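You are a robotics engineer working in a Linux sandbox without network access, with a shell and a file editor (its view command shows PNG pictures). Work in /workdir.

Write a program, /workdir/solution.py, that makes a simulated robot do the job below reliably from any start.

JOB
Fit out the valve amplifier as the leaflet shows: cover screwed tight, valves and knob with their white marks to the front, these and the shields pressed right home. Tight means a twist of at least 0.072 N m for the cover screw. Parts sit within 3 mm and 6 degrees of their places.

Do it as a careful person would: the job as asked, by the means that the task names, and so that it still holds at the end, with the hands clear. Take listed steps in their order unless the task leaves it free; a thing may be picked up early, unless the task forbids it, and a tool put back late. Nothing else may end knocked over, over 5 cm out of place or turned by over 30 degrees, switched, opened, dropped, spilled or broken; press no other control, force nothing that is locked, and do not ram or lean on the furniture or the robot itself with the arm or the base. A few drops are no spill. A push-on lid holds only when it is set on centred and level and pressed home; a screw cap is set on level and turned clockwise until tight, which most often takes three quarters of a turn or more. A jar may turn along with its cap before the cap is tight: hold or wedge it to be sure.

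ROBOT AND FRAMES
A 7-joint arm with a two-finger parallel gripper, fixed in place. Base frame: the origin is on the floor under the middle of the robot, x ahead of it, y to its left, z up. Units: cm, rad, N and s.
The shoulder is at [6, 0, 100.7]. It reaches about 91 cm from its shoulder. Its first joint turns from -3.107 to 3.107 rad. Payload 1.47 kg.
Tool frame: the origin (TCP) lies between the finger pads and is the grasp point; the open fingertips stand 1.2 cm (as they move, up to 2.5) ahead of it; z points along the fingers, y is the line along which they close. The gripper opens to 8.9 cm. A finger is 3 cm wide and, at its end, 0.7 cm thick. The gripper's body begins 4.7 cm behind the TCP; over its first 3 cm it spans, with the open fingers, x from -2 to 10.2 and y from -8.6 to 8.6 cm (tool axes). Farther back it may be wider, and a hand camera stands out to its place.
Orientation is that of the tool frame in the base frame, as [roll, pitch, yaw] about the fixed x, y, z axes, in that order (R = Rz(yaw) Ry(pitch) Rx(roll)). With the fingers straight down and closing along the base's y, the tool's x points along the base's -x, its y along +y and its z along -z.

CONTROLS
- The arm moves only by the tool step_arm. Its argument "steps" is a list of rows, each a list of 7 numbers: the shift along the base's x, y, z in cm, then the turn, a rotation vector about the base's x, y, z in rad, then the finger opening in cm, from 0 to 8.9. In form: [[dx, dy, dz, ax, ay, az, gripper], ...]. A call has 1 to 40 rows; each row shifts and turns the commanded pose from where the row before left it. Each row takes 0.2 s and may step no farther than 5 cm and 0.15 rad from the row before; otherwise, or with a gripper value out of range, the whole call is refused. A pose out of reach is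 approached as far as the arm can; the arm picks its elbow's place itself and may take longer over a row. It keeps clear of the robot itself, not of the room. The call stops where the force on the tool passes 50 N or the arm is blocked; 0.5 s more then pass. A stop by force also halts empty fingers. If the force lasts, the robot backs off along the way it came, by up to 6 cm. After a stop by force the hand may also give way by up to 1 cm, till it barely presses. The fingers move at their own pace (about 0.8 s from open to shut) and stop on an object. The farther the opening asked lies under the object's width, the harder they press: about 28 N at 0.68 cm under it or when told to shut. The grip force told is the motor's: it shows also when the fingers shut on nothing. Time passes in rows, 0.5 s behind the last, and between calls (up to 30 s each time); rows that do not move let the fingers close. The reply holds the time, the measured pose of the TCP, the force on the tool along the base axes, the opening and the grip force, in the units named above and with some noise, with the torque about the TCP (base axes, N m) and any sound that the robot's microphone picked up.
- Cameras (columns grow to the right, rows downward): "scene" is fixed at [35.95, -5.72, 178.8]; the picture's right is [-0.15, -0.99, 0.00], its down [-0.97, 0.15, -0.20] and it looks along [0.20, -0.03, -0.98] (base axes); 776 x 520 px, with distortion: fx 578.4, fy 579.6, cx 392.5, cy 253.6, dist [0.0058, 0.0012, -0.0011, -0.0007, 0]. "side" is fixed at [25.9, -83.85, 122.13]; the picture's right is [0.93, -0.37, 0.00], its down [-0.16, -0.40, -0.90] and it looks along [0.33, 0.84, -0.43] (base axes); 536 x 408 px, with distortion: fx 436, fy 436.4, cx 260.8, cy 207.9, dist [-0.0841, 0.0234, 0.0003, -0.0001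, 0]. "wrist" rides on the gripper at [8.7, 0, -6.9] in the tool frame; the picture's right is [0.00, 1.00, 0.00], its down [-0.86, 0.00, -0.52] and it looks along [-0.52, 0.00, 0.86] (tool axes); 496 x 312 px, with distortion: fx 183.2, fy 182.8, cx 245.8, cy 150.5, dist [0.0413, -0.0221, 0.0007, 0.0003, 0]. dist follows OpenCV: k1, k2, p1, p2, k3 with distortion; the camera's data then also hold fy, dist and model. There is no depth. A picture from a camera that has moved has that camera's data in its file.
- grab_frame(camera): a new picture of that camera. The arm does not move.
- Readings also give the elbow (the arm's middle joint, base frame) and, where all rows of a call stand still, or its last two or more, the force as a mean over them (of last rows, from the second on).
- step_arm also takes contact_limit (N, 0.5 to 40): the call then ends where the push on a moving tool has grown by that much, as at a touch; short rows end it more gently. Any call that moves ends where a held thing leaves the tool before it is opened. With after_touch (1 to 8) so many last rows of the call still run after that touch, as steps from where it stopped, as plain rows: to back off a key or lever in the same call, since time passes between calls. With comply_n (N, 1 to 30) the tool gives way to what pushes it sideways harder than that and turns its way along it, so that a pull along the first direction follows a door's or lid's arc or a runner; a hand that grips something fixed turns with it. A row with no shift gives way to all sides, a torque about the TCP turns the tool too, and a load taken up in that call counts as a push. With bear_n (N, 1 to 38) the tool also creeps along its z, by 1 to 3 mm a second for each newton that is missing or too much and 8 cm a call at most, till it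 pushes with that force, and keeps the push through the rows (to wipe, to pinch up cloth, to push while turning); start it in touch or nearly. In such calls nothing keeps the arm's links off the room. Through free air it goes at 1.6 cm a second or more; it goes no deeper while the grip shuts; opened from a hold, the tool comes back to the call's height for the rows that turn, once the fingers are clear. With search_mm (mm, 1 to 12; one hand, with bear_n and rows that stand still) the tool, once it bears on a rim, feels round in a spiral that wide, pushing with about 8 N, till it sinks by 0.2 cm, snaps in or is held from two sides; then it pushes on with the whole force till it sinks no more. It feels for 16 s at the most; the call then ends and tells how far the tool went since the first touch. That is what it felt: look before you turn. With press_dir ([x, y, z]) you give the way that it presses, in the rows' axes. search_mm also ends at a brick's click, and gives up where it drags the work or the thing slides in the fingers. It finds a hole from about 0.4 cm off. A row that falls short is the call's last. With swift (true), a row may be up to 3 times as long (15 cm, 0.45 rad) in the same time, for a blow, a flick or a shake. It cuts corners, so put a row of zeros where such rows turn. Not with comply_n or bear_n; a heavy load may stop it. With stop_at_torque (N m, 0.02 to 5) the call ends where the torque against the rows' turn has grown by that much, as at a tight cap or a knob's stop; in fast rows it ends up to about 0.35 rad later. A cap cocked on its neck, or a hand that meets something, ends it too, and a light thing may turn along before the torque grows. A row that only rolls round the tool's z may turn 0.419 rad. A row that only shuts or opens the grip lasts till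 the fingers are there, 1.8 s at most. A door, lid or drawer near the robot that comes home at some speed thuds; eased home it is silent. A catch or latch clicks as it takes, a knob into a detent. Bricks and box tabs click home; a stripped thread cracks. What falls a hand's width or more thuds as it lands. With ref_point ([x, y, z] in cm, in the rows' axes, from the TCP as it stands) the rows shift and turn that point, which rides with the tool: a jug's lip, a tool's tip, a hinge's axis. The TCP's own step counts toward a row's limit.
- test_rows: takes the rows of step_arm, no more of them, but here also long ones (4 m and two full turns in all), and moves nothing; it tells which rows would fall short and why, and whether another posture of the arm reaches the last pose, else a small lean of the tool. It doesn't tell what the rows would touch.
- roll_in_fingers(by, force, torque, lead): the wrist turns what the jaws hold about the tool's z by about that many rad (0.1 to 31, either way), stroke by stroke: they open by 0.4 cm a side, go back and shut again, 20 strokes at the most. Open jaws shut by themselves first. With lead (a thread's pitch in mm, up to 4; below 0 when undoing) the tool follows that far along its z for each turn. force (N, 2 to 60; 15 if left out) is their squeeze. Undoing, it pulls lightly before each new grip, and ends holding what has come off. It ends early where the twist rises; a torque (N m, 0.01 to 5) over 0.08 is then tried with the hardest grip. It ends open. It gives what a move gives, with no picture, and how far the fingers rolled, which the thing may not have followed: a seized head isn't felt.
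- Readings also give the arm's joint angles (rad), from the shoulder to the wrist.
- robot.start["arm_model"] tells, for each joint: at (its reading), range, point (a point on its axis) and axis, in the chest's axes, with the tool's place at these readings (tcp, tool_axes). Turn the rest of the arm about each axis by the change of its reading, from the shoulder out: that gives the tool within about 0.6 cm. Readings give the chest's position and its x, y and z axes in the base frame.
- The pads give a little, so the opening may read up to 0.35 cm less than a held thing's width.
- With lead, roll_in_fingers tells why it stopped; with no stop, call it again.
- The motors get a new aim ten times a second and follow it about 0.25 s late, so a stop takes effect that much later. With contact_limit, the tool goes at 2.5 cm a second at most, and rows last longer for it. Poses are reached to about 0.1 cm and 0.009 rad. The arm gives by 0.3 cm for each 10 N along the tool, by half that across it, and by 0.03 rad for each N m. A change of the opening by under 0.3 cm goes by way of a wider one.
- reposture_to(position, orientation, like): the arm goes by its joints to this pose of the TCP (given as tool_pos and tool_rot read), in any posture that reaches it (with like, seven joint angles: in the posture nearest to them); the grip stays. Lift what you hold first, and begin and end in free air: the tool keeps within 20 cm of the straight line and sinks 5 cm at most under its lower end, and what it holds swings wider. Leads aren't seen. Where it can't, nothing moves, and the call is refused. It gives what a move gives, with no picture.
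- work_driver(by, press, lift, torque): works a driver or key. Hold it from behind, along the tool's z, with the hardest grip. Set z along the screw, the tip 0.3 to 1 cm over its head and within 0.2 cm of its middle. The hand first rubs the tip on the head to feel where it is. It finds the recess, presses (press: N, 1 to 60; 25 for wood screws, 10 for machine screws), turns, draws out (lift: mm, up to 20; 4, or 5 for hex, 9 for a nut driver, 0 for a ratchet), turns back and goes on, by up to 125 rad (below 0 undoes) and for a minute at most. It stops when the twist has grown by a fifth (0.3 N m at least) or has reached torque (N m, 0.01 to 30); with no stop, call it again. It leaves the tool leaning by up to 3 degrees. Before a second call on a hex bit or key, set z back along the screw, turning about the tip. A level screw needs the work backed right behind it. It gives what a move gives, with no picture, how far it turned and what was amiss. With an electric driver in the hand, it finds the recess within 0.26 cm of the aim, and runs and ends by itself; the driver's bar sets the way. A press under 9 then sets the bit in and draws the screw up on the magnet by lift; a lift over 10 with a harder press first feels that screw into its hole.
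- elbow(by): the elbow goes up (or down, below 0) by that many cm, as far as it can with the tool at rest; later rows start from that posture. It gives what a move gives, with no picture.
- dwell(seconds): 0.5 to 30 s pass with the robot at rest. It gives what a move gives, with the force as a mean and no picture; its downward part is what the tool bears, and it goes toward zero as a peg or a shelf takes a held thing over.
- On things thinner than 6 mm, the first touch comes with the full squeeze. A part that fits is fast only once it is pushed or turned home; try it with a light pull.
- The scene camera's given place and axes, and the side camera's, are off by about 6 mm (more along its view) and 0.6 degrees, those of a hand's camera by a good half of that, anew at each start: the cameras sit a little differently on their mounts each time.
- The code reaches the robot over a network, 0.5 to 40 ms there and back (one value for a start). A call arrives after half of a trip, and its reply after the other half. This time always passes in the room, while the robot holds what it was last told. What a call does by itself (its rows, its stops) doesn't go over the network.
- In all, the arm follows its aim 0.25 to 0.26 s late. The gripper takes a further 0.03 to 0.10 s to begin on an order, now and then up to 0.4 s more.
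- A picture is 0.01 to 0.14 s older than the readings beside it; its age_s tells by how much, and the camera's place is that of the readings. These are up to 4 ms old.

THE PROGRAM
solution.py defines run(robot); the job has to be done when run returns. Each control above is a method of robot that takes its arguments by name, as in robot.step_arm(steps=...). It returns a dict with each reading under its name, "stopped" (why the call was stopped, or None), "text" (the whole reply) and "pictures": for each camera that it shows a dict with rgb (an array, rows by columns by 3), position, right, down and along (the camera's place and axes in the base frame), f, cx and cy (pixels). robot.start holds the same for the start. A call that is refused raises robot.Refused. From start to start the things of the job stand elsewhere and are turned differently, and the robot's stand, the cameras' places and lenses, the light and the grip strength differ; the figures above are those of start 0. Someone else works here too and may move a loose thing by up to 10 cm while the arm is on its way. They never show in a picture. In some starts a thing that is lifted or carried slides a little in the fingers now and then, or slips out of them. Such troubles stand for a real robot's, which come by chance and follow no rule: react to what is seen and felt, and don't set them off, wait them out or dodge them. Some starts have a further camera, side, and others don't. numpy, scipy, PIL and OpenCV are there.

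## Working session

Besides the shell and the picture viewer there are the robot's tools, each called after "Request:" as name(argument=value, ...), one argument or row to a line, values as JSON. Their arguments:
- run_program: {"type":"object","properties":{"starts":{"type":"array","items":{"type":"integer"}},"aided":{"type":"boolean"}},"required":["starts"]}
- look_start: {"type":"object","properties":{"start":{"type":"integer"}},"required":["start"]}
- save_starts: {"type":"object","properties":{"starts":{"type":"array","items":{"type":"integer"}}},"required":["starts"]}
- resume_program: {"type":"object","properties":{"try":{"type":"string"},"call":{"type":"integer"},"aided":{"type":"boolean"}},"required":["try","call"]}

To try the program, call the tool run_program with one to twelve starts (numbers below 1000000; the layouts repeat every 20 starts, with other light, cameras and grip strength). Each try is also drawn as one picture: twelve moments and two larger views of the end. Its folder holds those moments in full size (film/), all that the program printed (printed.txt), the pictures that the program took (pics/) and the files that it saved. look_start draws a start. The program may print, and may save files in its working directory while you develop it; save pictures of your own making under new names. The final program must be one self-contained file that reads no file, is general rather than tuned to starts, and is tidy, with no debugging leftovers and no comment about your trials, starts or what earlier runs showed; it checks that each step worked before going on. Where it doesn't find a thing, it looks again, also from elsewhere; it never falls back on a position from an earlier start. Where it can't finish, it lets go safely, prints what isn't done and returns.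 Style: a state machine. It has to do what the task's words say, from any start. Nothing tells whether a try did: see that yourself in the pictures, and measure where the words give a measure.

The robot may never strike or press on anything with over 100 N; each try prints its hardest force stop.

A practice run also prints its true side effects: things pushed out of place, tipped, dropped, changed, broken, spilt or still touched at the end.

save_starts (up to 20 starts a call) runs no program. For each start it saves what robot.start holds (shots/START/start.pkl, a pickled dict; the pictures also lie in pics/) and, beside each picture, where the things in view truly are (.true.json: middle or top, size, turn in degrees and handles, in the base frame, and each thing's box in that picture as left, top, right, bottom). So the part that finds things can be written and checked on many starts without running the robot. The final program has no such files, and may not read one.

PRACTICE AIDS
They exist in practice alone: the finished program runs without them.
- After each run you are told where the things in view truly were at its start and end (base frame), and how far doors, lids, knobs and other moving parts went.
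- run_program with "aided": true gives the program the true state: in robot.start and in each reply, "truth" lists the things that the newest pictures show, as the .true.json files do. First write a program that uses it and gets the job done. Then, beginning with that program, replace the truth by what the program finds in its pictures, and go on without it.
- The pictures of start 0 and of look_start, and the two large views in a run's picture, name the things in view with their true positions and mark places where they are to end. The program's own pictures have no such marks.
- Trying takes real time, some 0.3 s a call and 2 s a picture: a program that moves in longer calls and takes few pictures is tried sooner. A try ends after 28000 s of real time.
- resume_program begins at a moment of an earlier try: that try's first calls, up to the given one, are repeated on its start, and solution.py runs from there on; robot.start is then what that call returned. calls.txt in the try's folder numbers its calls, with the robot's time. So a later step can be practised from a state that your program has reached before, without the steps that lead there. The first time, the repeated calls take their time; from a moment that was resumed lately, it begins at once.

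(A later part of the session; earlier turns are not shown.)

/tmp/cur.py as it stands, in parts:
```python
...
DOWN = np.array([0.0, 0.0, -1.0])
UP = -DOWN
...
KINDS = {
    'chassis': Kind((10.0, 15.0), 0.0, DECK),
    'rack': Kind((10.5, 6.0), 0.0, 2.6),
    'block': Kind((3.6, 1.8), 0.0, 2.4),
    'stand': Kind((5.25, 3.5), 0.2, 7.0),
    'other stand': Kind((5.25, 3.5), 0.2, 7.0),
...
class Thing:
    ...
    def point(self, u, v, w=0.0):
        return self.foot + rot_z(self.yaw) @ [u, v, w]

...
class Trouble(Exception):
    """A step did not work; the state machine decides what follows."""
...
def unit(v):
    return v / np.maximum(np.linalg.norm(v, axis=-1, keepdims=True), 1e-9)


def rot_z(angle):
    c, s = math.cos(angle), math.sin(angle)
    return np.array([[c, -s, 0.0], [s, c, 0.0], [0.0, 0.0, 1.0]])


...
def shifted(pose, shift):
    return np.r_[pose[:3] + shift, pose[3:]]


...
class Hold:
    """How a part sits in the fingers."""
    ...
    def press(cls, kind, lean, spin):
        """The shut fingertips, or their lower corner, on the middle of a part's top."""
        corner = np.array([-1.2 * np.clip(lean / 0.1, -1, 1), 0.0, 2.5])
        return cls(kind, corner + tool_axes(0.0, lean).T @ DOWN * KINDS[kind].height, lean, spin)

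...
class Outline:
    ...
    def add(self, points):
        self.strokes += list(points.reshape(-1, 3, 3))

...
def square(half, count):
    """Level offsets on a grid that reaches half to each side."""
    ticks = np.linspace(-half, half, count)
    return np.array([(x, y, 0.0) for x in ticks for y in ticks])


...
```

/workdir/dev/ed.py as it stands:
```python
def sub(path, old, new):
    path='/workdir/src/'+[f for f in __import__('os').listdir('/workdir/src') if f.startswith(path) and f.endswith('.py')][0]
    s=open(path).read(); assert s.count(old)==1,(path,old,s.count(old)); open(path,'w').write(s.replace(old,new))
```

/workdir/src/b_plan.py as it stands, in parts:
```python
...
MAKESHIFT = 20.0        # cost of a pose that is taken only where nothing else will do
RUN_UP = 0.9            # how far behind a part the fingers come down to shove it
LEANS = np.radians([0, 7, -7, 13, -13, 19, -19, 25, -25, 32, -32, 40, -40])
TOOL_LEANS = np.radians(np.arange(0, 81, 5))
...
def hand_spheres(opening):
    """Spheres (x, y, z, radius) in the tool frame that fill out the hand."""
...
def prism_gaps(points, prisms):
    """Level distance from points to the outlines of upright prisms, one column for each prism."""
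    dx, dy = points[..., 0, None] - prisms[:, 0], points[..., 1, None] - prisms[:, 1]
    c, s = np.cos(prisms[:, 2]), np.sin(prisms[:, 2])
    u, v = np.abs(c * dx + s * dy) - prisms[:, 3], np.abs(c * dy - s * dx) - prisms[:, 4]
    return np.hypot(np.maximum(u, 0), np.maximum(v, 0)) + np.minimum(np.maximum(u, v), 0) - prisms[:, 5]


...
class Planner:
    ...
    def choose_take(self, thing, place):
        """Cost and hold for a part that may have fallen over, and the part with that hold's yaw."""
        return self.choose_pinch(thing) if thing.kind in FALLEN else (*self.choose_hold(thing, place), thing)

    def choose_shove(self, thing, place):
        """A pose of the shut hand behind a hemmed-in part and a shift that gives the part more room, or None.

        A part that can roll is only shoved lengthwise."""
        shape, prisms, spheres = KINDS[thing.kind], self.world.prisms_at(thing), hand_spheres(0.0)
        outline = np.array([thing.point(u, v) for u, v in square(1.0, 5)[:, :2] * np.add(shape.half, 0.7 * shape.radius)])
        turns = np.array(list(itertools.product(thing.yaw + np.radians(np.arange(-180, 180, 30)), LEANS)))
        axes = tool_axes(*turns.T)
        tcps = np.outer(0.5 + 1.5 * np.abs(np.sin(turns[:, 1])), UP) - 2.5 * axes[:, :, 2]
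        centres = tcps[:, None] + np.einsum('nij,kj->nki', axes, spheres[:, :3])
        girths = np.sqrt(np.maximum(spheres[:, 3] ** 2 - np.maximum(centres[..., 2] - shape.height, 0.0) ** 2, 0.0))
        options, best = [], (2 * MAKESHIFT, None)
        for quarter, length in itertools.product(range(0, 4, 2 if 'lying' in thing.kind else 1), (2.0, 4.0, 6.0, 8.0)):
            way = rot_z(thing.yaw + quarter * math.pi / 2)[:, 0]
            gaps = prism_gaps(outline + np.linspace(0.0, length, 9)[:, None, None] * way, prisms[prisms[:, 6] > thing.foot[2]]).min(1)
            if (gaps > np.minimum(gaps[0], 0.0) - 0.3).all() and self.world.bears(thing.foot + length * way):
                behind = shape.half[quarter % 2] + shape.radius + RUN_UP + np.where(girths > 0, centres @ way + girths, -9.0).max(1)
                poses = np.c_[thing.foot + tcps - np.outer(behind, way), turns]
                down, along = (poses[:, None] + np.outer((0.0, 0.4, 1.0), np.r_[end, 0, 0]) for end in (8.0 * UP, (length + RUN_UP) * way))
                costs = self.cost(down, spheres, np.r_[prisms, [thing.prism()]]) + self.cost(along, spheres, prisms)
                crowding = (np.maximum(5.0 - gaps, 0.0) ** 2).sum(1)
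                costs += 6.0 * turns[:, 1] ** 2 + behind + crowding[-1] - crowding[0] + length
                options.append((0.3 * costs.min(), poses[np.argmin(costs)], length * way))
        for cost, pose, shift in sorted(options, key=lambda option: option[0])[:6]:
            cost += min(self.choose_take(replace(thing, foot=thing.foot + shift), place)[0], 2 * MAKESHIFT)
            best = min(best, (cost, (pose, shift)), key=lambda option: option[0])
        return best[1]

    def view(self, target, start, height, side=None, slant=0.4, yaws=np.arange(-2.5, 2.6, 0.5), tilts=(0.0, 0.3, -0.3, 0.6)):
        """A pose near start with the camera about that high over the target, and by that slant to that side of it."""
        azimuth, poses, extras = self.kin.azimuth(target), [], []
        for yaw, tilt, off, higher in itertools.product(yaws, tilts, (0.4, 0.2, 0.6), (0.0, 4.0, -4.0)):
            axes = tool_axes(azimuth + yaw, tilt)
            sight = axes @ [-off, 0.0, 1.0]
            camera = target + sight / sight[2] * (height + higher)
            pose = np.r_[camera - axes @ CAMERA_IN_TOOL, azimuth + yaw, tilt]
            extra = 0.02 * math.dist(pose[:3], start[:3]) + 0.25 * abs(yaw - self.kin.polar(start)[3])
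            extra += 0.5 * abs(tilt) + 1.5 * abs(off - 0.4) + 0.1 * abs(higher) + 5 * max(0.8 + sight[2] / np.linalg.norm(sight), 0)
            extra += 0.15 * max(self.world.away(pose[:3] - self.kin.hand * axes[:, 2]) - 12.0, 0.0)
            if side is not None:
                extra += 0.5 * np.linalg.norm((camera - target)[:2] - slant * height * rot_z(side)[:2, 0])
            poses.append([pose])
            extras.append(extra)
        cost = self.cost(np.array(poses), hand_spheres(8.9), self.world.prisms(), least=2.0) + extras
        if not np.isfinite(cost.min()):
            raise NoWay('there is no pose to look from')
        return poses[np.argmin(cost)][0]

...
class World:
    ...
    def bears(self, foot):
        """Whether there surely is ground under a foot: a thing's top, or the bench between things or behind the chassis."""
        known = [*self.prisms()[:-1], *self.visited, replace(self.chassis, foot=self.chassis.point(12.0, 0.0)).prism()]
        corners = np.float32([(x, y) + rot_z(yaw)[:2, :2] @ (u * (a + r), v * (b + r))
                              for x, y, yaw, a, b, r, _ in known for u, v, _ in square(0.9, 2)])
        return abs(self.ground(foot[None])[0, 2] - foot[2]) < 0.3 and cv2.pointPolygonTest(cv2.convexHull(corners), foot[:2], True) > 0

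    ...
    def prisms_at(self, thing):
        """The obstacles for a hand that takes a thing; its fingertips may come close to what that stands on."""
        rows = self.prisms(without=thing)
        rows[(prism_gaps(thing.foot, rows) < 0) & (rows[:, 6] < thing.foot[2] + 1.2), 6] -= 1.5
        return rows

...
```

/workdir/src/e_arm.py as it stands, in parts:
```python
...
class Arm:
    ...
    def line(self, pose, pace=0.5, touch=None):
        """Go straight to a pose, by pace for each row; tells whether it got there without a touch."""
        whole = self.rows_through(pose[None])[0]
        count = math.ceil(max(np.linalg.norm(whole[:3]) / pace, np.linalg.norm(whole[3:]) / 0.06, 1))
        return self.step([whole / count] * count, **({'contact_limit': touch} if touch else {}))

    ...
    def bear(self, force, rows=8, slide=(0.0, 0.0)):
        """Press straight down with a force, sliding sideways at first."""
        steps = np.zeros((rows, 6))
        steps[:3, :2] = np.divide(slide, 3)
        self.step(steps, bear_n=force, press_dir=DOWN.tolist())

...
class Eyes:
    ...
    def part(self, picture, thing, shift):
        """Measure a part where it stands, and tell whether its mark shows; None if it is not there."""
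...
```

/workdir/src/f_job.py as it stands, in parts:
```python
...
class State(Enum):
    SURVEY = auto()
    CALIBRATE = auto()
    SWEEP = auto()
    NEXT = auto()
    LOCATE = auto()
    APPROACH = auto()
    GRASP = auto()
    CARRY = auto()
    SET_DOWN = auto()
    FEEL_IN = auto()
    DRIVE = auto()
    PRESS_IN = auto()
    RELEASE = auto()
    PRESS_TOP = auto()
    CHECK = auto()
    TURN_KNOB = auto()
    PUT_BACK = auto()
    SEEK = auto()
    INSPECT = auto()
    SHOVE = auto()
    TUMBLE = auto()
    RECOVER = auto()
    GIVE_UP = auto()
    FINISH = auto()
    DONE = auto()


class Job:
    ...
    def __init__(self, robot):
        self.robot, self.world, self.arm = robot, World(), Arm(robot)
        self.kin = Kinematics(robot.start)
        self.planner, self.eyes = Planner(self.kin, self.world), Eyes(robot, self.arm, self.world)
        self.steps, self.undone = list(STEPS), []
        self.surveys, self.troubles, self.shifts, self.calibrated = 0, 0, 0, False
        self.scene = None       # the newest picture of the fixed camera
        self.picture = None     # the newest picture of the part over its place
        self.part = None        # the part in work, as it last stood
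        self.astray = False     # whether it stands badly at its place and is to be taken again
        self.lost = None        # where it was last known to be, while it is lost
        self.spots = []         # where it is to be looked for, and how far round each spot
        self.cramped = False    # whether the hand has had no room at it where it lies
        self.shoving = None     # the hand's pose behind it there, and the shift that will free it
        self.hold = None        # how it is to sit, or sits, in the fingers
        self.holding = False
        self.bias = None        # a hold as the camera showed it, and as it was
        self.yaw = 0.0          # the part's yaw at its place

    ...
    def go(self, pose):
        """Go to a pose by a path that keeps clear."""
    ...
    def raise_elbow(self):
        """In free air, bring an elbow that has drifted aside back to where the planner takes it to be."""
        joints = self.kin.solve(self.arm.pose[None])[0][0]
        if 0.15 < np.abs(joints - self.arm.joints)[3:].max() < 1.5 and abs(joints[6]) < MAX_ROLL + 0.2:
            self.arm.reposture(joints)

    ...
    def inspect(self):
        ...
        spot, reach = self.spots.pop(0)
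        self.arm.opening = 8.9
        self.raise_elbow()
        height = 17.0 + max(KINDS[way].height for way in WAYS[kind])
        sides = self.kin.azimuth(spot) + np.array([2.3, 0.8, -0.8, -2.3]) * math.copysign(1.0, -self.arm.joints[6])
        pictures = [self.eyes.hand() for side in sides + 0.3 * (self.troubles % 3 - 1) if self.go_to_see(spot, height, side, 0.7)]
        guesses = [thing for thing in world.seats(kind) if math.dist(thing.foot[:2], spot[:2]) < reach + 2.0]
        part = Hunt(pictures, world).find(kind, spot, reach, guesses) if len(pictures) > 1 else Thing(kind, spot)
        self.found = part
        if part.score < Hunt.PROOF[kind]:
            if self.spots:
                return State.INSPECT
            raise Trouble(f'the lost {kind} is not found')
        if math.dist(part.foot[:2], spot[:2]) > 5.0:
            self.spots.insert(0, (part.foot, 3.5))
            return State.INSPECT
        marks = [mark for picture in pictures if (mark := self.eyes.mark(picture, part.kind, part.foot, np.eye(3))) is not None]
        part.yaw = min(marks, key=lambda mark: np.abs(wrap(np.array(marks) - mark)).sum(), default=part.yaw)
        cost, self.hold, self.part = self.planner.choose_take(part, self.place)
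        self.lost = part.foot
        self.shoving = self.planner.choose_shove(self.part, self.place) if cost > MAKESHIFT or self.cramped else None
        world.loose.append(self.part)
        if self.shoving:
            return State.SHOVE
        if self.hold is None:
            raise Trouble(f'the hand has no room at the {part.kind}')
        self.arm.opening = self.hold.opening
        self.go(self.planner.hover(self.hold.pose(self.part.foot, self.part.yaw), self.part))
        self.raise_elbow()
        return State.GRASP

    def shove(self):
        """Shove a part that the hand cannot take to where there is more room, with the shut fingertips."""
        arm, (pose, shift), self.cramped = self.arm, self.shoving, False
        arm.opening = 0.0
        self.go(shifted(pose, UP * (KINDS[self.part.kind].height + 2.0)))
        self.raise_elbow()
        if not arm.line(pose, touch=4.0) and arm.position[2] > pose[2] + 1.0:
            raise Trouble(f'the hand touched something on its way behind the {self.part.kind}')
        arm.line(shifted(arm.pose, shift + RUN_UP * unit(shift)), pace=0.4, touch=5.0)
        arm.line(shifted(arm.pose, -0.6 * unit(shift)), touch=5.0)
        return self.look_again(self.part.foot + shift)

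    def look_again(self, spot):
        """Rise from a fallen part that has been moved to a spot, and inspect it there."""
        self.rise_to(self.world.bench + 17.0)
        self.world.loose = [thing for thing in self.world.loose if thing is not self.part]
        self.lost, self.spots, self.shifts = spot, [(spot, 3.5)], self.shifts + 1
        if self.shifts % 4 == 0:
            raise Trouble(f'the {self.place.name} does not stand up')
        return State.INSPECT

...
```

```bash
cd /workdir; cp -r src src_shove; python3 - <<'E'
exec(open('dev/ed.py').read())
import re
s=open('src/b_plan.py').read()
a=s.index('    def choose_shove'); b=s.index('    def view(')
s=s[:a]+'''    def choose_drag(self, thing, place):
        """The shut fingertips on a hemmed-in part and a shift that gives it more room, or None.

        A part that can roll is only dragged lengthwise."""
        shape, prisms, options, best = KINDS[thing.kind], self.world.prisms_at(thing), [], (2 * MAKESHIFT, None)
        outline = np.array([thing.point(u, v) for u, v in square(1.0, 5)[:, :2] * np.add(shape.half, 0.7 * shape.radius)])
        holds = [Hold.press(thing.kind, *angles) for angles in itertools.product(LEANS, np.radians(np.arange(-180, 180, 30)))]
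        poses, walls = np.array([hold.pose(thing.foot, thing.yaw) for hold in holds]), prisms[prisms[:, 6] > thing.foot[2]]
        for angle, length in itertools.product(range(0, 360, 180 if 'lying' in thing.kind else 20), (2.5, 4.0, 6.0, 8.0)):
            shift = length * rot_z(thing.yaw + math.radians(angle))[:, 0]
            gaps = prism_gaps(outline + np.linspace(0.0, 1.0, 9)[:, None, None] * shift, walls).min(1)
            if (gaps > np.minimum(gaps[0], 0.0) - 0.2).all() and self.world.bears(thing.foot + shift):
                crowding = (np.maximum(5.0 - gaps, 0.0) ** 2).sum(1)
                stages = np.c_[[UP * 5.0, np.zeros(3), shift, shift + UP * 5.0], np.zeros((4, 2))]
                costs = self.cost(poses[:, None] + stages, hand_spheres(0.0), prisms) + 6.0 * poses[:, 4] ** 2
                options.append((0.3 * (costs.min() + crowding[-1] - crowding[0] + abs(length - 4.0)), holds[np.argmin(costs)], shift))
        for cost, hold, shift in sorted(options, key=lambda option: option[0])[:6]:
            cost += min(self.choose_take(replace(thing, foot=thing.foot + shift), place)[0], 2 * MAKESHIFT)
            best = min(best, (cost, (hold, shift)), key=lambda option: option[0])
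        return best[1]

'''+s[b:]
s=s.replace("RUN_UP = 0.9            # how far behind a part the fingers come down to shove it\n","")
open('src/b_plan.py','w').write(s)
s=open('src/f_job.py').read()
a=s.index('    def shove(self)'); b=s.index('    def look_again')
s=s[:a]+'''    def drag(self):
        """Press the shut fingertips on a part that the hand cannot take, and draw it to where there is more room."""
        arm, part, self.cramped = self.arm, self.part, False
        pose = self.hold.pose(part.foot, part.yaw)
        arm.opening = 0.0
        self.go(shifted(pose, UP * 5.0))
        self.raise_elbow()
        arm.line(shifted(pose, DOWN * 0.8), pace=0.3, touch=3.0)
        if arm.position[2] > pose[2] + 0.8:
            raise Trouble(f'the hand touched something on its way to the {part.kind}')
        arm.bear(8.0, rows=20, slide=(self.slide + 0.6 * unit(self.slide))[:2])      # the part lags behind
        return self.look_again(part.foot + self.slide)

'''+s[b:]
open('src/f_job.py','w').write(s)
sub('f','    SHOVE = auto()','    DRAG = auto()')
sub('f',"        self.shoving = None     # the hand's pose behind it there, and the shift that will free it\n","        self.slide = None       # how it is to be dragged from there\n")
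sub('f','''        self.shoving = self.planner.choose_shove(self.part, self.place) if cost > MAKESHIFT or self.cramped else None
        world.loose.append(self.part)
        if self.shoving:
            return State.SHOVE
''','''        drag = self.planner.choose_drag(self.part, self.place) if cost > MAKESHIFT or self.cramped else None
        world.loose.append(self.part)
        if drag:
            self.hold, self.slide = drag
            return State.DRAG
''')
sub('f',"        self.found = part\n","")
E
cat src/e_arm.py; grep -n "found" dev/tail.py
```

```text
# ------------------------------------------------------------------------------------------------ arm and eyes

CHASSIS_FIT = 0.62      # with most of its landmarks hidden, the chassis fits nearly this well in wrong places
BODY_EDGE = 0.69        # slope of the hand camera's line of sight past the gripper's body


class Arm:
    """The robot's controls in terms of hand poses."""

    def __init__(self, robot):
        self.robot, self.opening = robot, min(robot.start['finger_gap'], 8.9)
        self.snapped = False        # whether the part in work has been heard to snap home
        self.note(robot.start)

    def note(self, reply):
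        self.reply, self.gap, self.joints = reply, reply['finger_gap'], np.array(reply['joint angles'])
        self.position = np.array(reply['tool_pos'], float)
        self.axes = Rotation.from_euler('xyz', reply['tool_rot']).as_matrix()
        heard = reply.get('text', '').partition('heard')[2].partition('\n')[0]
        if 'snap' in heard or 'pop' in heard:
            self.snapped = heard.rfind('snap') > heard.rfind('pop')

    @property
    def pose(self):
        return np.r_[self.position, math.atan2(self.axes[0, 1], -self.axes[1, 1]), math.atan2(self.axes[2, 0], -self.axes[2, 2])]

    @property
    def load(self):
        """The force that pushes the hand up."""
        return self.reply.get('mean force', self.reply['force'])[2]

    def at(self, point):
        """Where a point of the tool frame is."""
        return self.position + self.axes @ point

    def step(self, rows, **options):
        """Run rows of shifts and turns; tells whether they all ran."""
        for first in range(0, len(rows), 40):
            steps = [[*map(float, row), float(self.opening)] for row in rows[first:first + 40]]
            self.note(self.robot.step_arm(steps=steps, **options))
            if self.reply['stopped'] or 'out of reach' in self.reply['text']:
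                return False
        return True

    def nudge(self, shift, turn=(0.0, 0.0, 0.0)):
        """Shift the hand a little, and rest while the force is read."""
        self.step([np.r_[shift, turn], np.zeros(6), np.zeros(6)])

    def give_way(self, shift, point=None):
        """Nudge the hand, and let it yield to a push from the side; and to a torque about a point of the tool frame."""
        force, turn = np.array(self.reply.get('mean force', self.reply['force'])), np.zeros(3)
        if point is not None:
            lever = self.axes @ point
            turn = np.clip(0.05 * (self.reply['moment'] - np.cross(lever / 100, force)), -0.012, 0.012)
            shift = shift - np.cross(turn, lever)
        self.nudge(shift + np.clip(0.02 * force, -0.08, 0.08) * [1, 1, 0], turn)

    def rows_through(self, poses):
        turns = Rotation.from_matrix([self.axes, *tool_axes(poses[:, 3], poses[:, 4])])
        return np.c_[np.diff(np.vstack([self.position, poses[:, :3]]), axis=0), (turns[1:] * turns[:-1].inv()).as_rotvec()]

    def follow(self, poses):
        """Go through the poses of a planned path and come to rest; tells whether it got there."""
        return self.step(np.r_[self.rows_through(poses), np.zeros((1, 6))])

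    def line(self, pose, pace=0.5, touch=None):
        """Go straight to a pose, by pace for each row; tells whether it got there without a touch."""
        whole = self.rows_through(pose[None])[0]
        count = math.ceil(max(np.linalg.norm(whole[:3]) / pace, np.linalg.norm(whole[3:]) / 0.06, 1))
        return self.step([whole / count] * count, **({'contact_limit': touch} if touch else {}))

    def align(self, pose, point, tolerance=0.05):
        """Nudge the hand until a point of the tool frame lies where it would at this pose.

        The joints move in small jumps, so the tolerance is eased from try to try."""
        axes = tool_axes(*pose[3:])
        for attempt in range(12):
            miss = pose[:3] + axes @ point - self.at(point)
            turn = Rotation.from_matrix(axes @ self.axes.T).as_rotvec()
            turn *= np.linalg.norm(turn) > 0.007 + 0.001 * attempt
            if np.linalg.norm(miss * [1, 1, 0.4]) < tolerance + 0.004 * attempt and not turn.any():
                return
            row = (0.6 if attempt else 0.9) * np.r_[miss - np.cross(turn, self.axes @ point), turn]
            self.step([row / max(np.linalg.norm(row[:3]), np.linalg.norm(row[3:]) / 0.06, 1.0)])

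    def fingers(self, opening):
        self.opening = float(np.clip(opening, 0.0, 8.9))
        self.step(np.zeros((1, 6)))

    def bear(self, force, rows=8, slide=(0.0, 0.0)):
        """Press straight down with a force, sliding sideways at first."""
        steps = np.zeros((rows, 6))
        steps[:3, :2] = np.divide(slide, 3)
        self.step(steps, bear_n=force, press_dir=DOWN.tolist())

    def feel_round(self):
        """Bear on a rim and spiral until what is held sinks in."""
        self.step(np.zeros((4, 6)), bear_n=5.0, search_mm=5.0, press_dir=DOWN.tolist())

    def run_screwdriver(self):
        """Press on the screwdriver, which then runs, for some seconds; tells whether the twist has reached its mark.

        The hand creeps round with the bit, as the stop by torque needs a turn to measure against."""
        self.step([[0, 0, 0, 0, 0, -0.004]] * 25, bear_n=8.0, press_dir=DOWN.tolist(), stop_at_torque=SCREW_TWIST)
        return 'torque grew' in (self.reply['stopped'] or '') or abs(self.reply['moment'][2]) > 1.5 * SCREW_TWIST

    def reposture(self, joints):
        """Take the posture nearest to these joint angles, by small stages so that the tool stays where it is."""
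        pose = {'position': self.position.tolist(), 'orientation': Rotation.from_matrix(self.axes).as_euler('xyz').tolist()}
        for left in range(math.ceil(np.abs(joints - self.joints).max() / 0.4), 0, -1):
            self.note(self.robot.reposture_to(like=(self.joints + (joints - self.joints) / left).tolist(), **pose))
            if self.reply['stopped']:
                raise Trouble(f"the arm was stopped as it raised its elbow: {self.reply['stopped']}")


class Eyes:
    """Takes pictures and finds the things of the job in them."""

    def __init__(self, robot, arm, world):
        self.robot, self.arm, self.world = robot, arm, world
        self.mount = np.zeros(6)
        self.first = None           # the fixed camera's picture from before the work, with its true place and axes

    def hand(self):
        spheres = hand_spheres(self.arm.gap)
        picture = Picture(self.robot.grab_frame(camera='wrist')['pictures']['wrist'], self.arm.at(CAMERA_IN_TOOL), self.mount)
        self.mask(picture, spheres[spheres[:, 2] > -6.0])
        picture.free[round(picture.centre[1] + BODY_EDGE * picture.focal[1]):] = 0
        return picture

    def mask(self, picture, spheres):
        """Leave out of a picture what these spheres of the tool frame hide."""
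        picture.mask_out(self.arm.position + spheres[:, :3] @ self.arm.axes.T, spheres[:, 3] + 0.25)

    def fixed(self):
        """A picture of the fixed camera, less what the arm hides."""
        data = self.robot.grab_frame(camera='scene')['pictures']['scene']
        picture = Picture(data, data['position'])
        if self.first is not None:
            picture.place, picture.axes = self.first.place, self.first.axes
        links = [np.array(self.arm.reply['elbow']), self.arm.at([0.0, 0.0, -30.0]), self.arm.position]
        centres = np.concatenate([np.linspace(a, b, 10) for a, b in zip(links, links[1:])])
        picture.mask_out(centres, np.full(len(centres), 6.0))
        self.mask(picture, hand_spheres(self.arm.gap))
        return picture

    def correct(self, picture):
        """Shift the fixed camera so that it shows the chassis where the hand's camera has measured it."""
        self.first, true = picture, self.world.chassis
        seen = find_chassis(picture, true.foot, 5.0)
        if seen is not None:
            freedoms = np.r_[level_freedoms(0.3, 0.02), [np.r_[3.0 * unit(true.foot - picture.place), 0, 0, 0]]]
            foot, axes, _ = fit_outline(picture, 'chassis', seen.foot, rot_z(seen.yaw), freedoms)
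            turn = rot_z(true.yaw) @ axes.T
            picture.place, picture.axes = true.foot + turn @ (picture.place - foot), turn @ picture.axes

    def novelties(self, picture, part, near, count):
        """Spots where the fixed camera shows edges that it did not show at first, on the scale of a part and near a point."""
        world, size = self.world, KINDS[part].width / 2
        for place in world.fitted:
            picture.mask_thing(world.at_home(place), 0.6)
        new = np.maximum(picture.edges() - 1.3 * cv2.dilate(self.first.edges(), np.ones((3, 3))) - 0.02, 0.0)
        new = np.minimum(new, 0.15) * cv2.erode(picture.free & self.first.free, np.ones((5, 5)))
        scale, (x, y) = picture.focal[0] / (picture.place[2] - world.bench), picture.project(near)
        rows, columns = np.indices(new.shape)
        heat = cv2.GaussianBlur(new, (0, 0), size * scale) / (1 + (np.hypot(columns - x, rows - y) / scale / 15.0) ** 2)
        spots = []
        for _ in range(count):
            pixel = cv2.minMaxLoc(heat)[3]
            cv2.circle(heat, pixel, round((1.5 + 1.5 * size) * scale), 0.0, -1)
            ray = np.linspace(picture.on_level(pixel, world.bench + 14.0), picture.on_level(pixel, world.bench), 71)
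            under = world.ground(ray)
            spots.append(under[np.argmax(ray[:, 2] < under[:, 2] + 1.5 * size)])
        return spots

    def fit_chassis(self, picture, guess):
        """The chassis by those of its landmarks that its parts do not hide."""
        prisms = np.array([thing.prism() for thing in [guess, *(self.world.at_home(place, guess) for place in self.world.fitted)]])
        return fit_thing(picture, guess, 0.8, 0.07, lambda points: is_hidden(points, picture.place, prisms))

    def refind_chassis(self, picture):
        """The chassis near where it was, or None."""
        former = self.world.chassis
        guesses = [former] + [guess for guess in search(picture, 'chassis', former.foot, 14.0, 4)
                              if abs(wrap(guess.yaw - former.yaw)) < 1.0]
        best = max((self.fit_chassis(picture, guess) for guess in guesses), key=lambda thing: thing.score)
        return best if best.score > CHASSIS_FIT else None

    def take_stock(self, picture, centre, half, kinds=('stand', 'other stand', 'rack', 'cover', 'shield', 'block', 'knob')):
        """Find the loose things round centre and bring the world up to date; returns what was found.

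        A thing that is not where one was known must show better than one that is."""
        world, centre, fresh = self.world, np.r_[centre[:2], self.world.bench], []
        for kind in filter(world.wanted, kinds):
            found, known = [], world.of_kind(kind)
            upright = kind in TOOL_COLOURS and (kind, 0) not in world.emptied
            for guess in search_stand(picture, kind, centre, half) if upright else search(picture, kind, centre, half, 5):
                if guess.score > 0.25 and world.is_free(guess, fresh):
                    former = min(known, key=lambda other: math.dist(other.foot, guess.foot), default=None)
                    moved = math.inf if former is None else math.dist(former.foot, guess.foot)
                    thing = self.verify(picture, guess, former)
                    if thing.score > (0.5 if moved < 3.0 else 0.56 if world.lacks(kind) else 0.62 if moved < 13.0 else 1.0):
                        found.append(thing)
            found = distinct(found)[:world.wanted(kind)]
            world.merge(kind, found, picture)
            fresh += found
        return fresh

    def verify(self, picture, guess, former):
        """Fit a match by its edges, and check it by what only the real thing has."""
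        thing = fit_thing(picture, guess, 0.8, 0.1 * (KINDS[guess.kind].half[0] > 0))
        if thing.kind == 'rack':
            valves = [fit_thing(picture, valve, 0.3).score for valve in self.world.contents(thing)]
            thing.score = 0.5 * thing.score + 0.5 * np.mean([score for score in valves if score] or [thing.score])
        elif thing.kind == 'shield':
            thing.score = 0.5 * (thing.score + guess.score)
        elif thing.kind == 'knob':
            mark, clarity = find_mark(picture, 'knob', thing.foot, np.eye(3))
            thing.yaw, thing.score = mark, thing.score * (clarity > 0.25)
        elif thing.kind in HOLES and former is not None and abs(wrap(thing.yaw - former.yaw)) > math.pi / 2:
            thing.yaw = wrap(thing.yaw + math.pi)
        return thing

    def part(self, picture, thing, shift):
        """Measure a part where it stands, and tell whether its mark shows; None if it is not there."""
        found = fit_thing(picture, thing, shift, {'cover': 0.1, 'tool': 0.3}.get(thing.kind, 0.0))
        if found.score < (0.36 if thing.kind == 'shield' else 0.5):     # a shield mirrors the bench
            return None, False
        mark = self.mark(picture, thing.kind, found.foot, np.eye(3))
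        if mark is not None:
            found.yaw = mark
        return found, mark is not None or thing.kind not in MARKED

    @staticmethod
    def mark(picture, kind, foot, axes):
        """Direction of a part's white mark in these axes; None if it has none or it does not show."""
        if kind not in MARKED:
            return None
        mark, clarity = find_mark(picture, kind, foot, axes)
        if clarity < (0.055 if kind == 'driver' else 0.25):
            return None
        return mark + (find_line(picture, foot, axes @ rot_z(mark), 0.3)[0] if kind == 'knob' else 0.0)

    def held(self, picture, hold):
        """How the part sits in the fingers as the picture has it; None if it does not show."""
        arm, kind, turn = self.arm, hold.kind, 0.0
        foot, axes, across = arm.at(hold.foot), arm.axes @ hold.axes(), arm.axes[:, 1]
        along = np.cross(across, axes[:, 2])
        if kind == 'screw' or kind in FALLEN:
            return None
        if kind == 'tool':
            foot, axes, score = fit_screwdriver(picture, foot, axes @ rot_z(-hold.spin))
            score -= 0.3
        elif kind == 'knob':
            # Only its line shows against the dark fingers; a shift of that is taken as a slide along the knob's axis.
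            turn, apparent, score = find_line(picture, foot, axes, 0.9)
            sight = foot + axes[:, 2] * KINDS['knob'].height - picture.place
            foot = foot - axes[:, 2] * ((apparent - foot) @ along) * (sight @ axes[:, 2]) / (sight @ along)
            score -= 0.4
        else:
            freedoms = np.array([np.r_[0.6 * along, 0, 0, 0], np.r_[0.8 * axes[:, 2], 0, 0, 0],
                                 0.1 * np.r_[np.cross(across, foot - arm.position), across]])
            # The cover's slots also match when they are a few off; the tall parts may have slid far down.
            starts = np.outer(np.arange(-3, 4), along) if kind == 'cover' else np.outer((0.0, -1.3, -2.6), axes[:, 2])
            fits = [fit_outline(picture, kind, foot + start, axes, freedoms) for start in starts]
            foot, axes, score = max(fits, key=lambda fit: fit[2] - 0.01 * math.dist(fit[0], foot))
            if kind in VALVES:
                centred = fit_outline(picture, kind, foot, axes, np.c_[[0.2 * across, 0.15 * along], np.zeros((2, 3))])[0]
                turn = self.mark(picture, kind, centred, axes) or 0.0
        upright = arm.axes.T @ axes[:, 2]
        seen = Hold(kind, arm.axes.T @ (foot - arm.position), math.atan2(upright[0], -upright[2]), hold.spin + turn)
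        return seen if score > 0.4 else None
51:        if name == 'inspect': spy.spot = (spy.n, *self.spots[0]); self.found = None
54:            if name == 'inspect' and self.found is not None:
55:                f = self.found; c = f.foot + UP * KINDS[f.kind].height / 2
```

```bash
cd /workdir; cat src/d_fit.py
```

```text
class Outline:
    """The edges of a kind that show from an eye point, as short strokes of three points in the kind's own frame."""

    def __init__(self, kind, eye):
        self.eye, self.facing, self.strokes = eye, math.atan2(eye[1], eye[0]), []
        shape = KINDS.get(kind)
        if kind in FALLEN:
            part, foot, axes = own_frame(kind)
            look = Outline('screw in profile' if part == 'screw' else part, (eye - foot) @ axes)
            self.add(foot + np.array(look.strokes) @ axes.T)
        elif kind in HOLES:
            self.box(*shape.half, 0.0, shape.height, 1.2)
        elif kind == 'tool':
            self.screwdriver(shape.height)
        elif kind == 'cover':
            self.cover(shape)
        elif kind in VALVES:
            side, foot, neck, cap, cap_height = VALVE_LOOKS[kind]
            self.tube(side, PIN + 0.3, PIN + 2.4, foot=False)
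            self.arc(foot, PIN, 1.25)
            self.arc(neck, PIN + 2.55, 0.9)
            self.arc(cap, cap_height)
        elif kind == 'shield':
            self.tube(2.07, 0.0, shape.height, 1.5, foot=False)
            self.rim(2.07, 0.0, eye[2] < 0.0)
            self.rim(2.07, shape.height, eye[2] > shape.height)
            if eye[2] > shape.height:
                self.arc(0.9, shape.height)
        elif kind == 'knob':
            self.tube(shape.radius, 0.0, shape.height, foot=False)
            for z, facing in ((0.0, eye[2] < 0.0), (shape.height, eye[2] > shape.height)):
                if facing:
                    self.arc(shape.radius, z, 1.3, back=True)
                else:
                    self.rim(shape.radius, z, False)
        elif kind == 'screw in profile':
            self.tube(0.2, 0.0, 1.5, 0.3, foot=False)
            self.tube(0.45, 1.6, 1.9, 0.3, foot=False)
            self.arc(0.2, 0.0, 1.2, count=1)
            self.arc(0.4, 1.95, 1.2, count=3)
        elif kind == 'screw':
            self.arc(shape.radius, shape.height - 0.15)
            self.tube(0.2, 0.8, 1.2, 0.4, foot=False)
        elif kind == 'post':
            self.arc(0.55, 0.0)
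            self.arc(0.25, 0.0)
        elif kind == 'chassis':
            for name, u, v, w in LANDMARKS:
                self.strokes += [stroke + (u, v, DECK + w) for stroke in Outline(name, eye - (u, v, DECK + w)).strokes]
        else:
            self.socket(kind)

    def cover(self, shape):
        """The edges of the faces that are turned to the eye, the far ones that show through its open side, and its top's marks."""
        middle, half = UP * shape.height / 2, np.array([*shape.half, shape.height / 2])
        corners = {True: [], False: []}
        for axis, *signs in itertools.product(range(3), (-1, 1), (-1, 1)):
            near = (np.insert(signs, axis, 0) * (self.eye - middle) > half + 0.5).any()
            corners[near].append(np.array([np.insert(signs, axis, end) for end in (-1, 1)]))
        if self.eye[2] < -0.5:
            for ends in corners[False]:
                self.line(*(middle + (half - WALL) * ends), 0.5)
            self.strokes = [stroke for stroke in self.strokes if
                            (np.abs(np.cross(stroke[1], self.eye)[1::-1] / (self.eye[2] - stroke[1, 2])) < half[:2] - 2 * WALL).all()]
        for ends in corners[True]:
            self.line(*(middle + half * ends), 1.0)
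        if self.eye[2] > shape.height + 0.5:
            if abs(unit(self.eye - 2 * middle)[0]) < 0.75:
                for u, side in itertools.product(SLOTS, (-0.15, 0.15)):
                    self.line((u + side, -1.5, shape.height), (u + side, 1.5, shape.height), 1.5)
            else:       # seen along their row, the slots run into one patch
                self.box(SLOTS[-1] + 0.2, 1.7, None, shape.height, 0.8)
            for u in (-3.9, 3.9):
                self.arc(0.3, shape.height, centre=(u, 0.0))

    def screwdriver(self, top):
        """The white cross on its top, the rims of its body and the body's two outer edges."""
        for turn in (rot_z(quarter * math.pi / 2) for quarter in range(4)):
            for side in (-0.12, 0.12):
                self.line(turn @ (0.18, side, top), turn @ (0.5, side, top), 0.16)
            self.line(turn @ (0.53, -0.08, top), turn @ (0.53, 0.08, top), 0.16)
            facing = self.eye @ turn[:, 0] > 2.1
            self.line(*(turn @ (2.08, end, TOOL_SKIRT if facing else top - 0.3) for end in (-1.5, 1.5)), 0.5)
            if facing != (self.eye @ turn[:, 1] > 2.1):
                self.line(turn @ (2.0, 2.0, TOOL_SKIRT + 0.5), turn @ (2.0, 2.0, top - 1.0), 2.0)

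    def socket(self, kind):
        """The pin holes of a socket, or the dots round the knob's shaft, with the white dot in front."""
        if kind == 'dial':
            dots = [(1.85, angle, 0.13) for angle in range(-120, 151, 30)] + [(1.85, 180, 0.25)]
        elif kind == 'small socket':
            dots = [(0.963, angle, 0.22) for angle in (180, 90, -90, 30, -30)] + [(2.4, 180, 0.25)]
        else:
            dots = [(0.8, 44, 0.25), (0.8, -44, 0.25), (0.826, 134, 0.25), (0.826, -134, 0.25), (2.4, 180, 0.25)]
            self.arc(1.6, 0.0)
        for distance, angle, radius in dots:
            self.arc(radius, 0.0, centre=(rot_z(math.radians(angle)) @ [distance, 0, 0])[:2])

    def add(self, points):
        self.strokes += list(points.reshape(-1, 3, 3))

    def line(self, a, b, step):
        count = 3 * max(1, round(math.dist(a, b) / step))
        self.add(np.asarray(a, float) + np.outer((np.arange(count) + 0.5) / count, np.subtract(b, a)))

    def rim(self, radius, z, whole):
        self.arc(radius, z, math.pi if whole else math.acos(min(radius / math.hypot(*self.eye[:2]), 1.0)))

    def arc(self, radius, z, span=math.pi, centre=(0.0, 0.0), back=False, count=None):
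        count = 3 * (count or max(6 if span > 3 else 4, round(2 * span * radius / 0.6)))
        angles = self.facing + math.pi * back + span * (2 * (np.arange(count) + 0.5) / count - 1)
        self.add(np.stack([centre[0] + radius * np.cos(angles), centre[1] + radius * np.sin(angles), np.full(count, z)], 1))

    def tube(self, radius, low, high, step=0.6, foot=True):
        edge = math.acos(min(radius / math.hypot(*self.eye[:2]), 1.0))
        for angle in (self.facing - edge, self.facing + edge):
            self.line(rot_z(angle) @ [radius, 0, low], rot_z(angle) @ [radius, 0, high], step)
        if foot:
            self.arc(radius, low, edge)

    def box(self, half_u, half_v, low, high, step):
        corners = np.array([(-half_u, -half_v), (half_u, -half_v), (half_u, half_v), (-half_u, half_v)])
        for a, b in zip(corners, np.roll(corners, -1, 0)):
            self.line((*a, high), (*b, high), step)
            if low is not None and (self.eye[:2] - (a + b) / 2) @ unit(a + b) > 1.0:
                self.line((*a, low), (*b, low), step)


# Landmarks on the bare chassis: look, u, v, height over the deck.
LANDMARKS = (('socket', -0.2, 0.0, 0.04), ('socket', -0.4, 11.8, 0.04), ('socket', -0.4, -11.8, 0.04),
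             ('small socket', -6.0, 6.8, 0.04), ('small socket', -6.0, -6.8, 0.04), ('dial', -6.6, 0.0, 0.01),
             ('post', 6.6, 3.9, POST), ('post', 6.6, -3.9, POST))


def level_freedoms(shift, turn=0.0):
    """How far a standing thing may be from where it is expected: rows of a shift and a turn."""
    return np.array([[shift, 0, 0, 0, 0, 0], [0, shift, 0, 0, 0, 0], [0, 0, 0, 0, 0, turn]])[:3 if turn else 2]


def fit_outline(picture, kind, foot, axes, freedoms, hidden=None):
    """Move a thing within its freedoms until its edges lie on the picture's: foot, axes and a score from 0 to 1."""
    amounts, score = np.zeros(len(freedoms)), 0.0

    def placed(amount):
        twist = amount @ freedoms
        return foot + twist[:3], Rotation.from_rotvec(twist[3:]).as_matrix() @ axes

    for pixel_step in (1.2, 0.5, 0.2, 0.08):
        at, turned = placed(amounts)
        own = np.array(Outline(kind, (picture.place - at) @ turned).strokes)
        clear = picture.shows(at + own @ turned.T).all(1)
        if hidden is not None:
            clear &= ~hidden(at + own[:, 1] @ turned.T)
        if clear.sum() < max(6, 0.3 * len(own)):
            return foot, axes, 0.0
        own = own[clear]
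        pixels = picture.project(at + own @ turned.T)
        along = unit(pixels[:, 2] - pixels[:, 0])
        moves = np.array([picture.project(a + own @ t.T) - pixels for a, t in map(placed, amounts + 0.1 * np.eye(len(amounts)))]) * 10
        steps = pixel_step / np.maximum(np.abs(moves).max((1, 2, 3)), 1.0)
        counts = np.minimum(np.ceil(1 / steps), 14) if pixel_step > 1 else np.full(len(steps), 3)
        steps = 1 / counts if pixel_step > 1 else steps
        grid = np.array(list(itertools.product(*(np.arange(-n, n + 1) * step for n, step in zip(counts, steps)))))
        trials = (pixels + np.tensordot(grid, moves, 1)).reshape(len(grid), -1, 2).astype(np.float32)
        slope_x, slope_y = (cv2.remap(image, trials, None, cv2.INTER_LINEAR).reshape(len(grid), -1, 3, 3).mean(2)
                            for image in picture.slopes)
        contrast = np.linalg.norm(slope_x * along[:, 1:] - slope_y * along[:, :1], axis=2)
        scores = (contrast / (contrast + 0.05)).mean(1)
        best = np.argmax(scores - 0.02 * ((amounts + grid) ** 2).sum(1))
        amounts, score = amounts + grid[best], float(scores[best])
    return *placed(amounts), score


def fit_thing(picture, thing, shift, turn=0.0, hidden=None):
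    """A standing thing as the picture has it."""
    foot, axes, score = fit_outline(picture, thing.kind, thing.foot, rot_z(thing.yaw), level_freedoms(shift, turn), hidden)
    return replace(thing, foot=foot, yaw=math.atan2(axes[1, 0], axes[0, 0]), score=score)


def find_mark(picture, kind, foot, axes):
    """Direction of the white mark in the part's own frame, and how clearly it stands out."""
    step = math.radians(1.5)
    eye = (picture.place - foot) @ axes
    angles = math.atan2(eye[1], eye[0]) + np.arange(-120, 120) * step
    if kind == 'knob':
        rings, width, span = [(r, KINDS[kind].height) for r in np.linspace(0.65, 1.2, 6)], 16, 120
    else:
        rings, width, span = [(VALVE_LOOKS[kind][0] + 0.01, z) for z in np.linspace(PIN + 0.6, PIN + 2.1, 8)], 10, 38
    own = np.array([np.stack([r * np.cos(angles), r * np.sin(angles), np.full(len(angles), z)], 1) for r, z in rings])
    points = foot + own @ axes.T
    # On a driver valve's cream base, light and shade outdo the mark; there it is told by being less warm.
    whiteness = np.log(picture.rgb.astype(np.float32) + 12.0) @ np.float32([-(kind == 'driver'), 0.0, 1.0])
    rows = picture.sample(cv2.GaussianBlur(whiteness, (0, 0), 0.5), points)
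    flanks = np.roll(rows, width, 1), np.roll(rows, -width, 1)
    ridge = np.median(np.where(picture.shows(points), rows - np.maximum(*flanks), 0.0), axis=0)
    best = 120 - span + int(np.argmax(ridge[120 - span:120 + span + 1]))
    around = np.arange(best - width, best + width + 1)
    profile = rows.mean(0).take(around, mode='wrap')
    profile -= np.linspace(profile[0], profile[-1], len(profile))
    weights = np.maximum(profile - 0.4 * profile.max(), 0) + 1e-9
    return wrap(angles[0] + step * (weights @ around) / weights.sum()), float(ridge[best]) * (abs(best - 120) < span - 1 or span == 120)


def find_line(picture, foot, axes, reach):
    """The white line on a knob, near the knob's own x: its direction, the knob's foot as it tells, and the match."""
    step, margin = 0.02, round(reach / 0.02)
    along, across = np.meshgrid(np.arange(-10 - margin, 59 + margin) * step, np.arange(-22 - margin, 23 + margin) * step)
    bar = ((along > 0.25) & (np.abs(across) < 0.13)).astype(np.float32)
    template = cv2.GaussianBlur(bar, (0, 0), 0.07 / step)[margin:-margin, margin:-margin]
    own, grey = np.stack([along, across, np.full(bar.shape, KINDS['knob'].height)], -1), picture.rgb.astype(np.float32).mean(2)
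    matches = []
    for angle in np.radians(np.arange(-20, 20.1, 0.5)):
        turned = axes @ rot_z(angle)
        scores = cv2.matchTemplate(picture.sample(grey, foot + own @ turned.T), template, cv2.TM_CCOEFF_NORMED)
        _, score, _, at = cv2.minMaxLoc(scores)
        matches.append((angle, foot + turned[:, :2] @ (np.array(at) - margin) * step, score))
    return max(matches, key=lambda found: found[2])


def fit_screwdriver(picture, foot, axes):
    """The held screwdriver, whose x is toward the camera: foot, axes and the match.

    The white cross on its top gives the place of that end, and the lower edge of its blue body gives the tilt.
    Where that edge is out of sight, it is taken to have turned about the pads."""
    height, step = KINDS['tool'].height, 0.03
    top, red = foot + axes[:, 2] * height, np.log(picture.rgb[..., 0].astype(np.float32) + 12.0)
    plane = np.stack(np.meshgrid(*[np.arange(-70, 71) * step] * 2), -1)
    cross = ((np.abs(plane).max(2) < 0.53) & (np.abs(plane).min(2) < 0.12)).astype(np.float32)
    template, matches = cv2.GaussianBlur(cross, (0, 0), 1.3)[45:-45, 45:-45], []
    for centre in top + np.outer(np.arange(-1.2, 1.21, 0.1), unit(top - picture.place)):
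        scores = cv2.matchTemplate(picture.sample(red, centre + plane @ axes[:, :2].T), template, cv2.TM_CCOEFF_NORMED)
        _, score, _, (column, row) = cv2.minMaxLoc(scores)
        matches.append((score, *(centre + axes[:, 0] * (peak(scores, row, column)[0] - 45) * step)))
    scores, centres = np.array(matches)[:, 0], np.array(matches)[:, 1:]
    top, expected = np.average(centres, 0, np.maximum(scores - scores.max() + 0.02, 0)), top
    if (picture.place - top) @ axes[:, 0] < 2.7:
        axes = Rotation.from_rotvec(axes[:, 1] * ((top - expected) @ axes[:, 0]) / 4.1).as_matrix() @ axes
        return top - axes[:, 2] * height, axes, float(scores.max())
    rgb = cv2.GaussianBlur(picture.rgb.astype(np.float32), (0, 0), 0.7)
    blue = (rgb[..., 2] - rgb[..., 0]) / (rgb[..., 2] + rgb[..., 0] + 20)
    tilted = Rotation.from_rotvec(np.outer(np.arange(0.2, -0.2, -0.002), axes[:, 1])).as_matrix() @ axes
    skirt = np.array([(2.08, y, TOOL_SKIRT - height) for y in (-1.2, -0.9, -0.6, 0.6, 0.9, 1.2)])
    profile = picture.sample(np.clip(blue - np.median(blue), 0.0, 0.3), top + np.einsum('nij,kj->nki', tilted, skirt)).mean(1)
    drop = profile[:-16] - profile[16:]
    axes = tilted[8 + round(np.average(np.arange(len(drop)), weights=np.maximum(drop - 0.7 * drop.max(), 0) + 1e-9))]
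    return top - axes[:, 2] * height, axes, float(scores.max()) * (drop.max() > 0.05)


def calibrate(pictures, chassis, mount):
    """Correct the hand camera's mount and the chassis' pose together, from the landmarks in several views."""
    own = np.array([(u, v, DECK + w) for _, u, v, w in LANDMARKS])

    def landmarks(x):
        return x[6:9] + own @ rot_z(x[9]).T

    def misses(x):
        for picture in pictures:
            picture.remount(x[:6])
        predicted = [picture.project(landmarks(x), float) for picture in pictures]
        pixels = np.ravel([predicted[view][index] - pixel for view, index, pixel in seen])
        return np.r_[pixels / (1 + (pixels / 0.5) ** 2) ** 0.25, 1.2 * x[:3], 100.0 * x[3:6], 1.5 * (x[8] - BENCH_Z)]

    x = np.r_[mount, chassis.foot, chassis.yaw]
    for shift in (0.3, 0.15):
        seen = []
        for view, picture in enumerate(pictures):
            picture.remount(x[:6])
            whole = fit_thing(picture, Thing('chassis', x[6:9], x[9]), 3 * shift, 0.1 * shift)
            for index, (name, *_) in enumerate(LANDMARKS):
                found = fit_thing(picture, Thing(name, whole.point(*own[index]), whole.yaw), shift)
                if found.score > 0.45:
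                    seen.append((view, index, picture.project(found.foot, float)))
        if len(seen) < 4 * len(pictures):
            raise Trouble('too few landmarks of the chassis are in view')
        result = least_squares(misses, x)
        x = result.x
    return x[:6], Thing('chassis', x[6:9], wrap(x[9]), 1.0), float(np.median(np.abs(result.fun)))


def find_chassis(picture, centre, half):
    """The match whose sockets and posts fit best, or None."""
    fits = [fit_thing(picture, guess, 0.8, 0.07) for guess in search(picture, 'chassis', centre, half, 5)]
    best = max(fits, key=lambda thing: thing.score, default=None)
    return best if best is not None and best.score > 0.48 else None


def distinct(things):
    """The best-scoring things, less those that overlap a better one."""
    kept = []
    for thing in sorted(things, key=lambda t: -t.score):
        if all(math.dist(thing.foot, other.foot) > 0.8 * KINDS[thing.kind].width for other in kept):
            kept.append(thing)
    return kept


def evidence(picture, kind, feet, yaw):
    """How far a picture's edges speak for or against a thing, at each of some feet that lie close together."""
    axes, middle = rot_z(yaw), feet.mean(0)
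    strokes = np.array(Outline(kind, (picture.place - middle) @ axes).strokes) @ axes.T
    ends, pixels = picture.project(middle + strokes), picture.project(feet[:, None] + strokes[:, 1])
    cosine, sine = np.hsplit(unit(ends[:, 2] - ends[:, 0]), 2)
    slope_x, slope_y = (cv2.remap(image, pixels, None, cv2.INTER_LINEAR) for image in picture.slopes)
    across, along = (np.sqrt(np.einsum('ijk,ijk->ij', slope, slope))
                     for slope in (slope_x * sine - slope_y * cosine, slope_x * cosine + slope_y * sine))
    contrast = np.maximum(across - along, 0.0)
    return ((contrast / (contrast + 0.05) - 0.22) * cv2.remap(picture.free, pixels, None, cv2.INTER_NEAREST)).sum(1)


def square(half, count):
    """Level offsets on a grid that reaches half to each side."""
    ticks = np.linspace(-half, half, count)
    return np.array([(x, y, 0.0) for x in ticks for y in ticks])


def is_hidden(points, eye, prisms):
    """Whether upright prisms stand between points and an eye above them."""
    sight = eye - points
    rays = points[:, None] + np.arange(0.2, 13.0, 0.8)[:, None] * (sight / sight[:, 2:])[:, None]
    return ((prism_gaps(rays, prisms) < 0) & (rays[..., 2, None] < prisms[:, 6])).any((1, 2))


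class Hunt:
    """Looks for a lost part in pictures from several sides, in all the ways that it can lie."""
    STEPS = {'cover': 0.5, 'shield': 0.4, 'knob': 0.25, 'screw': 0.15}
    PROOF = {'cover': 15.0, 'shield': 6.0, 'knob': 7.0, 'screw': 3.0}

    def __init__(self, pictures, world):
        self.pictures, self.world, self.prisms = pictures, world, world.prisms()

    def find(self, part, spot, reach, guesses):
        """The best match among these guesses and on the ground within reach of a spot."""
        step, tiles = self.STEPS[part], math.ceil(reach / 3.5)
        matches = []
        for middle in spot + square(reach - reach / tiles, tiles):
            feet = self.world.ground(middle + square(reach / tiles - step / 2, round(2 * reach / tiles / step)))
            matches += [self.best(kind, feet, np.arange(0.0, math.pi, self.yaw_step(kind, 1.3 * step))) for kind in WAYS[part]]
        matches = sorted(matches, key=lambda thing: -thing.score)[:8] + guesses
        matches = [self.polish(replace(thing, yaw=thing.yaw + flip), step) for thing in matches for flip in (0.0, math.pi)]
        return max(matches, key=lambda thing: thing.score)

    def best(self, kind, feet, yaws):
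        """The best of these feet and yaws. A picture has no say where known things hide the part."""
        scores = np.zeros((len(yaws), len(feet)))
        for picture in self.pictures:
            if math.dist(picture.place, feet.mean(0)) > 4.0 + KINDS[kind].height:
                in_sight = ~is_hidden(feet + UP * KINDS[kind].height, picture.place, self.prisms)
                scores += np.array([evidence(picture, kind, feet, yaw) for yaw in yaws]) * in_sight / len(self.pictures)
        turn, at = np.unravel_index(np.argmax(scores), scores.shape)
        return Thing(kind, feet[at], wrap(yaws[turn]), float(scores[turn, at]))

    @staticmethod
    def yaw_step(kind, step):
        """The turn that shifts a kind's corners by a step; a full one for round things."""
        shape = KINDS[kind]
        return step / math.hypot(*shape.half) if shape.half[0] else 2 * math.pi

    def polish(self, thing, step):
        for fine in (step / 2, step / 5):
            turns = np.arange(-2, 3) * self.yaw_step(thing.kind, fine) if KINDS[thing.kind].half[0] else np.zeros(1)
            thing = self.best(thing.kind, thing.foot + square(3 * fine, 7), thing.yaw + turns)
        if thing.kind in WAYS['knob']:
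            thing.score += 8.0 * self.line_clarity(thing)
        return thing

    def line_clarity(self, knob):
        """A knob's outline is the same from both ends; how clearly does its white line show on the end taken for its top?"""
        _, foot, axes = own_frame(knob.kind)
        foot, axes = knob.point(*foot), rot_z(knob.yaw) @ axes
        facing = [picture for picture in self.pictures if unit(picture.place - foot) @ axes[:, 2] > 0.35]
        marks = [find_mark(picture, 'knob', foot, axes) for picture in facing] or [(0.0, 0.25)]
        return abs(np.mean([np.clip(clarity, 0.0, 0.6) * np.exp(1j * mark) for mark, clarity in marks]))
```

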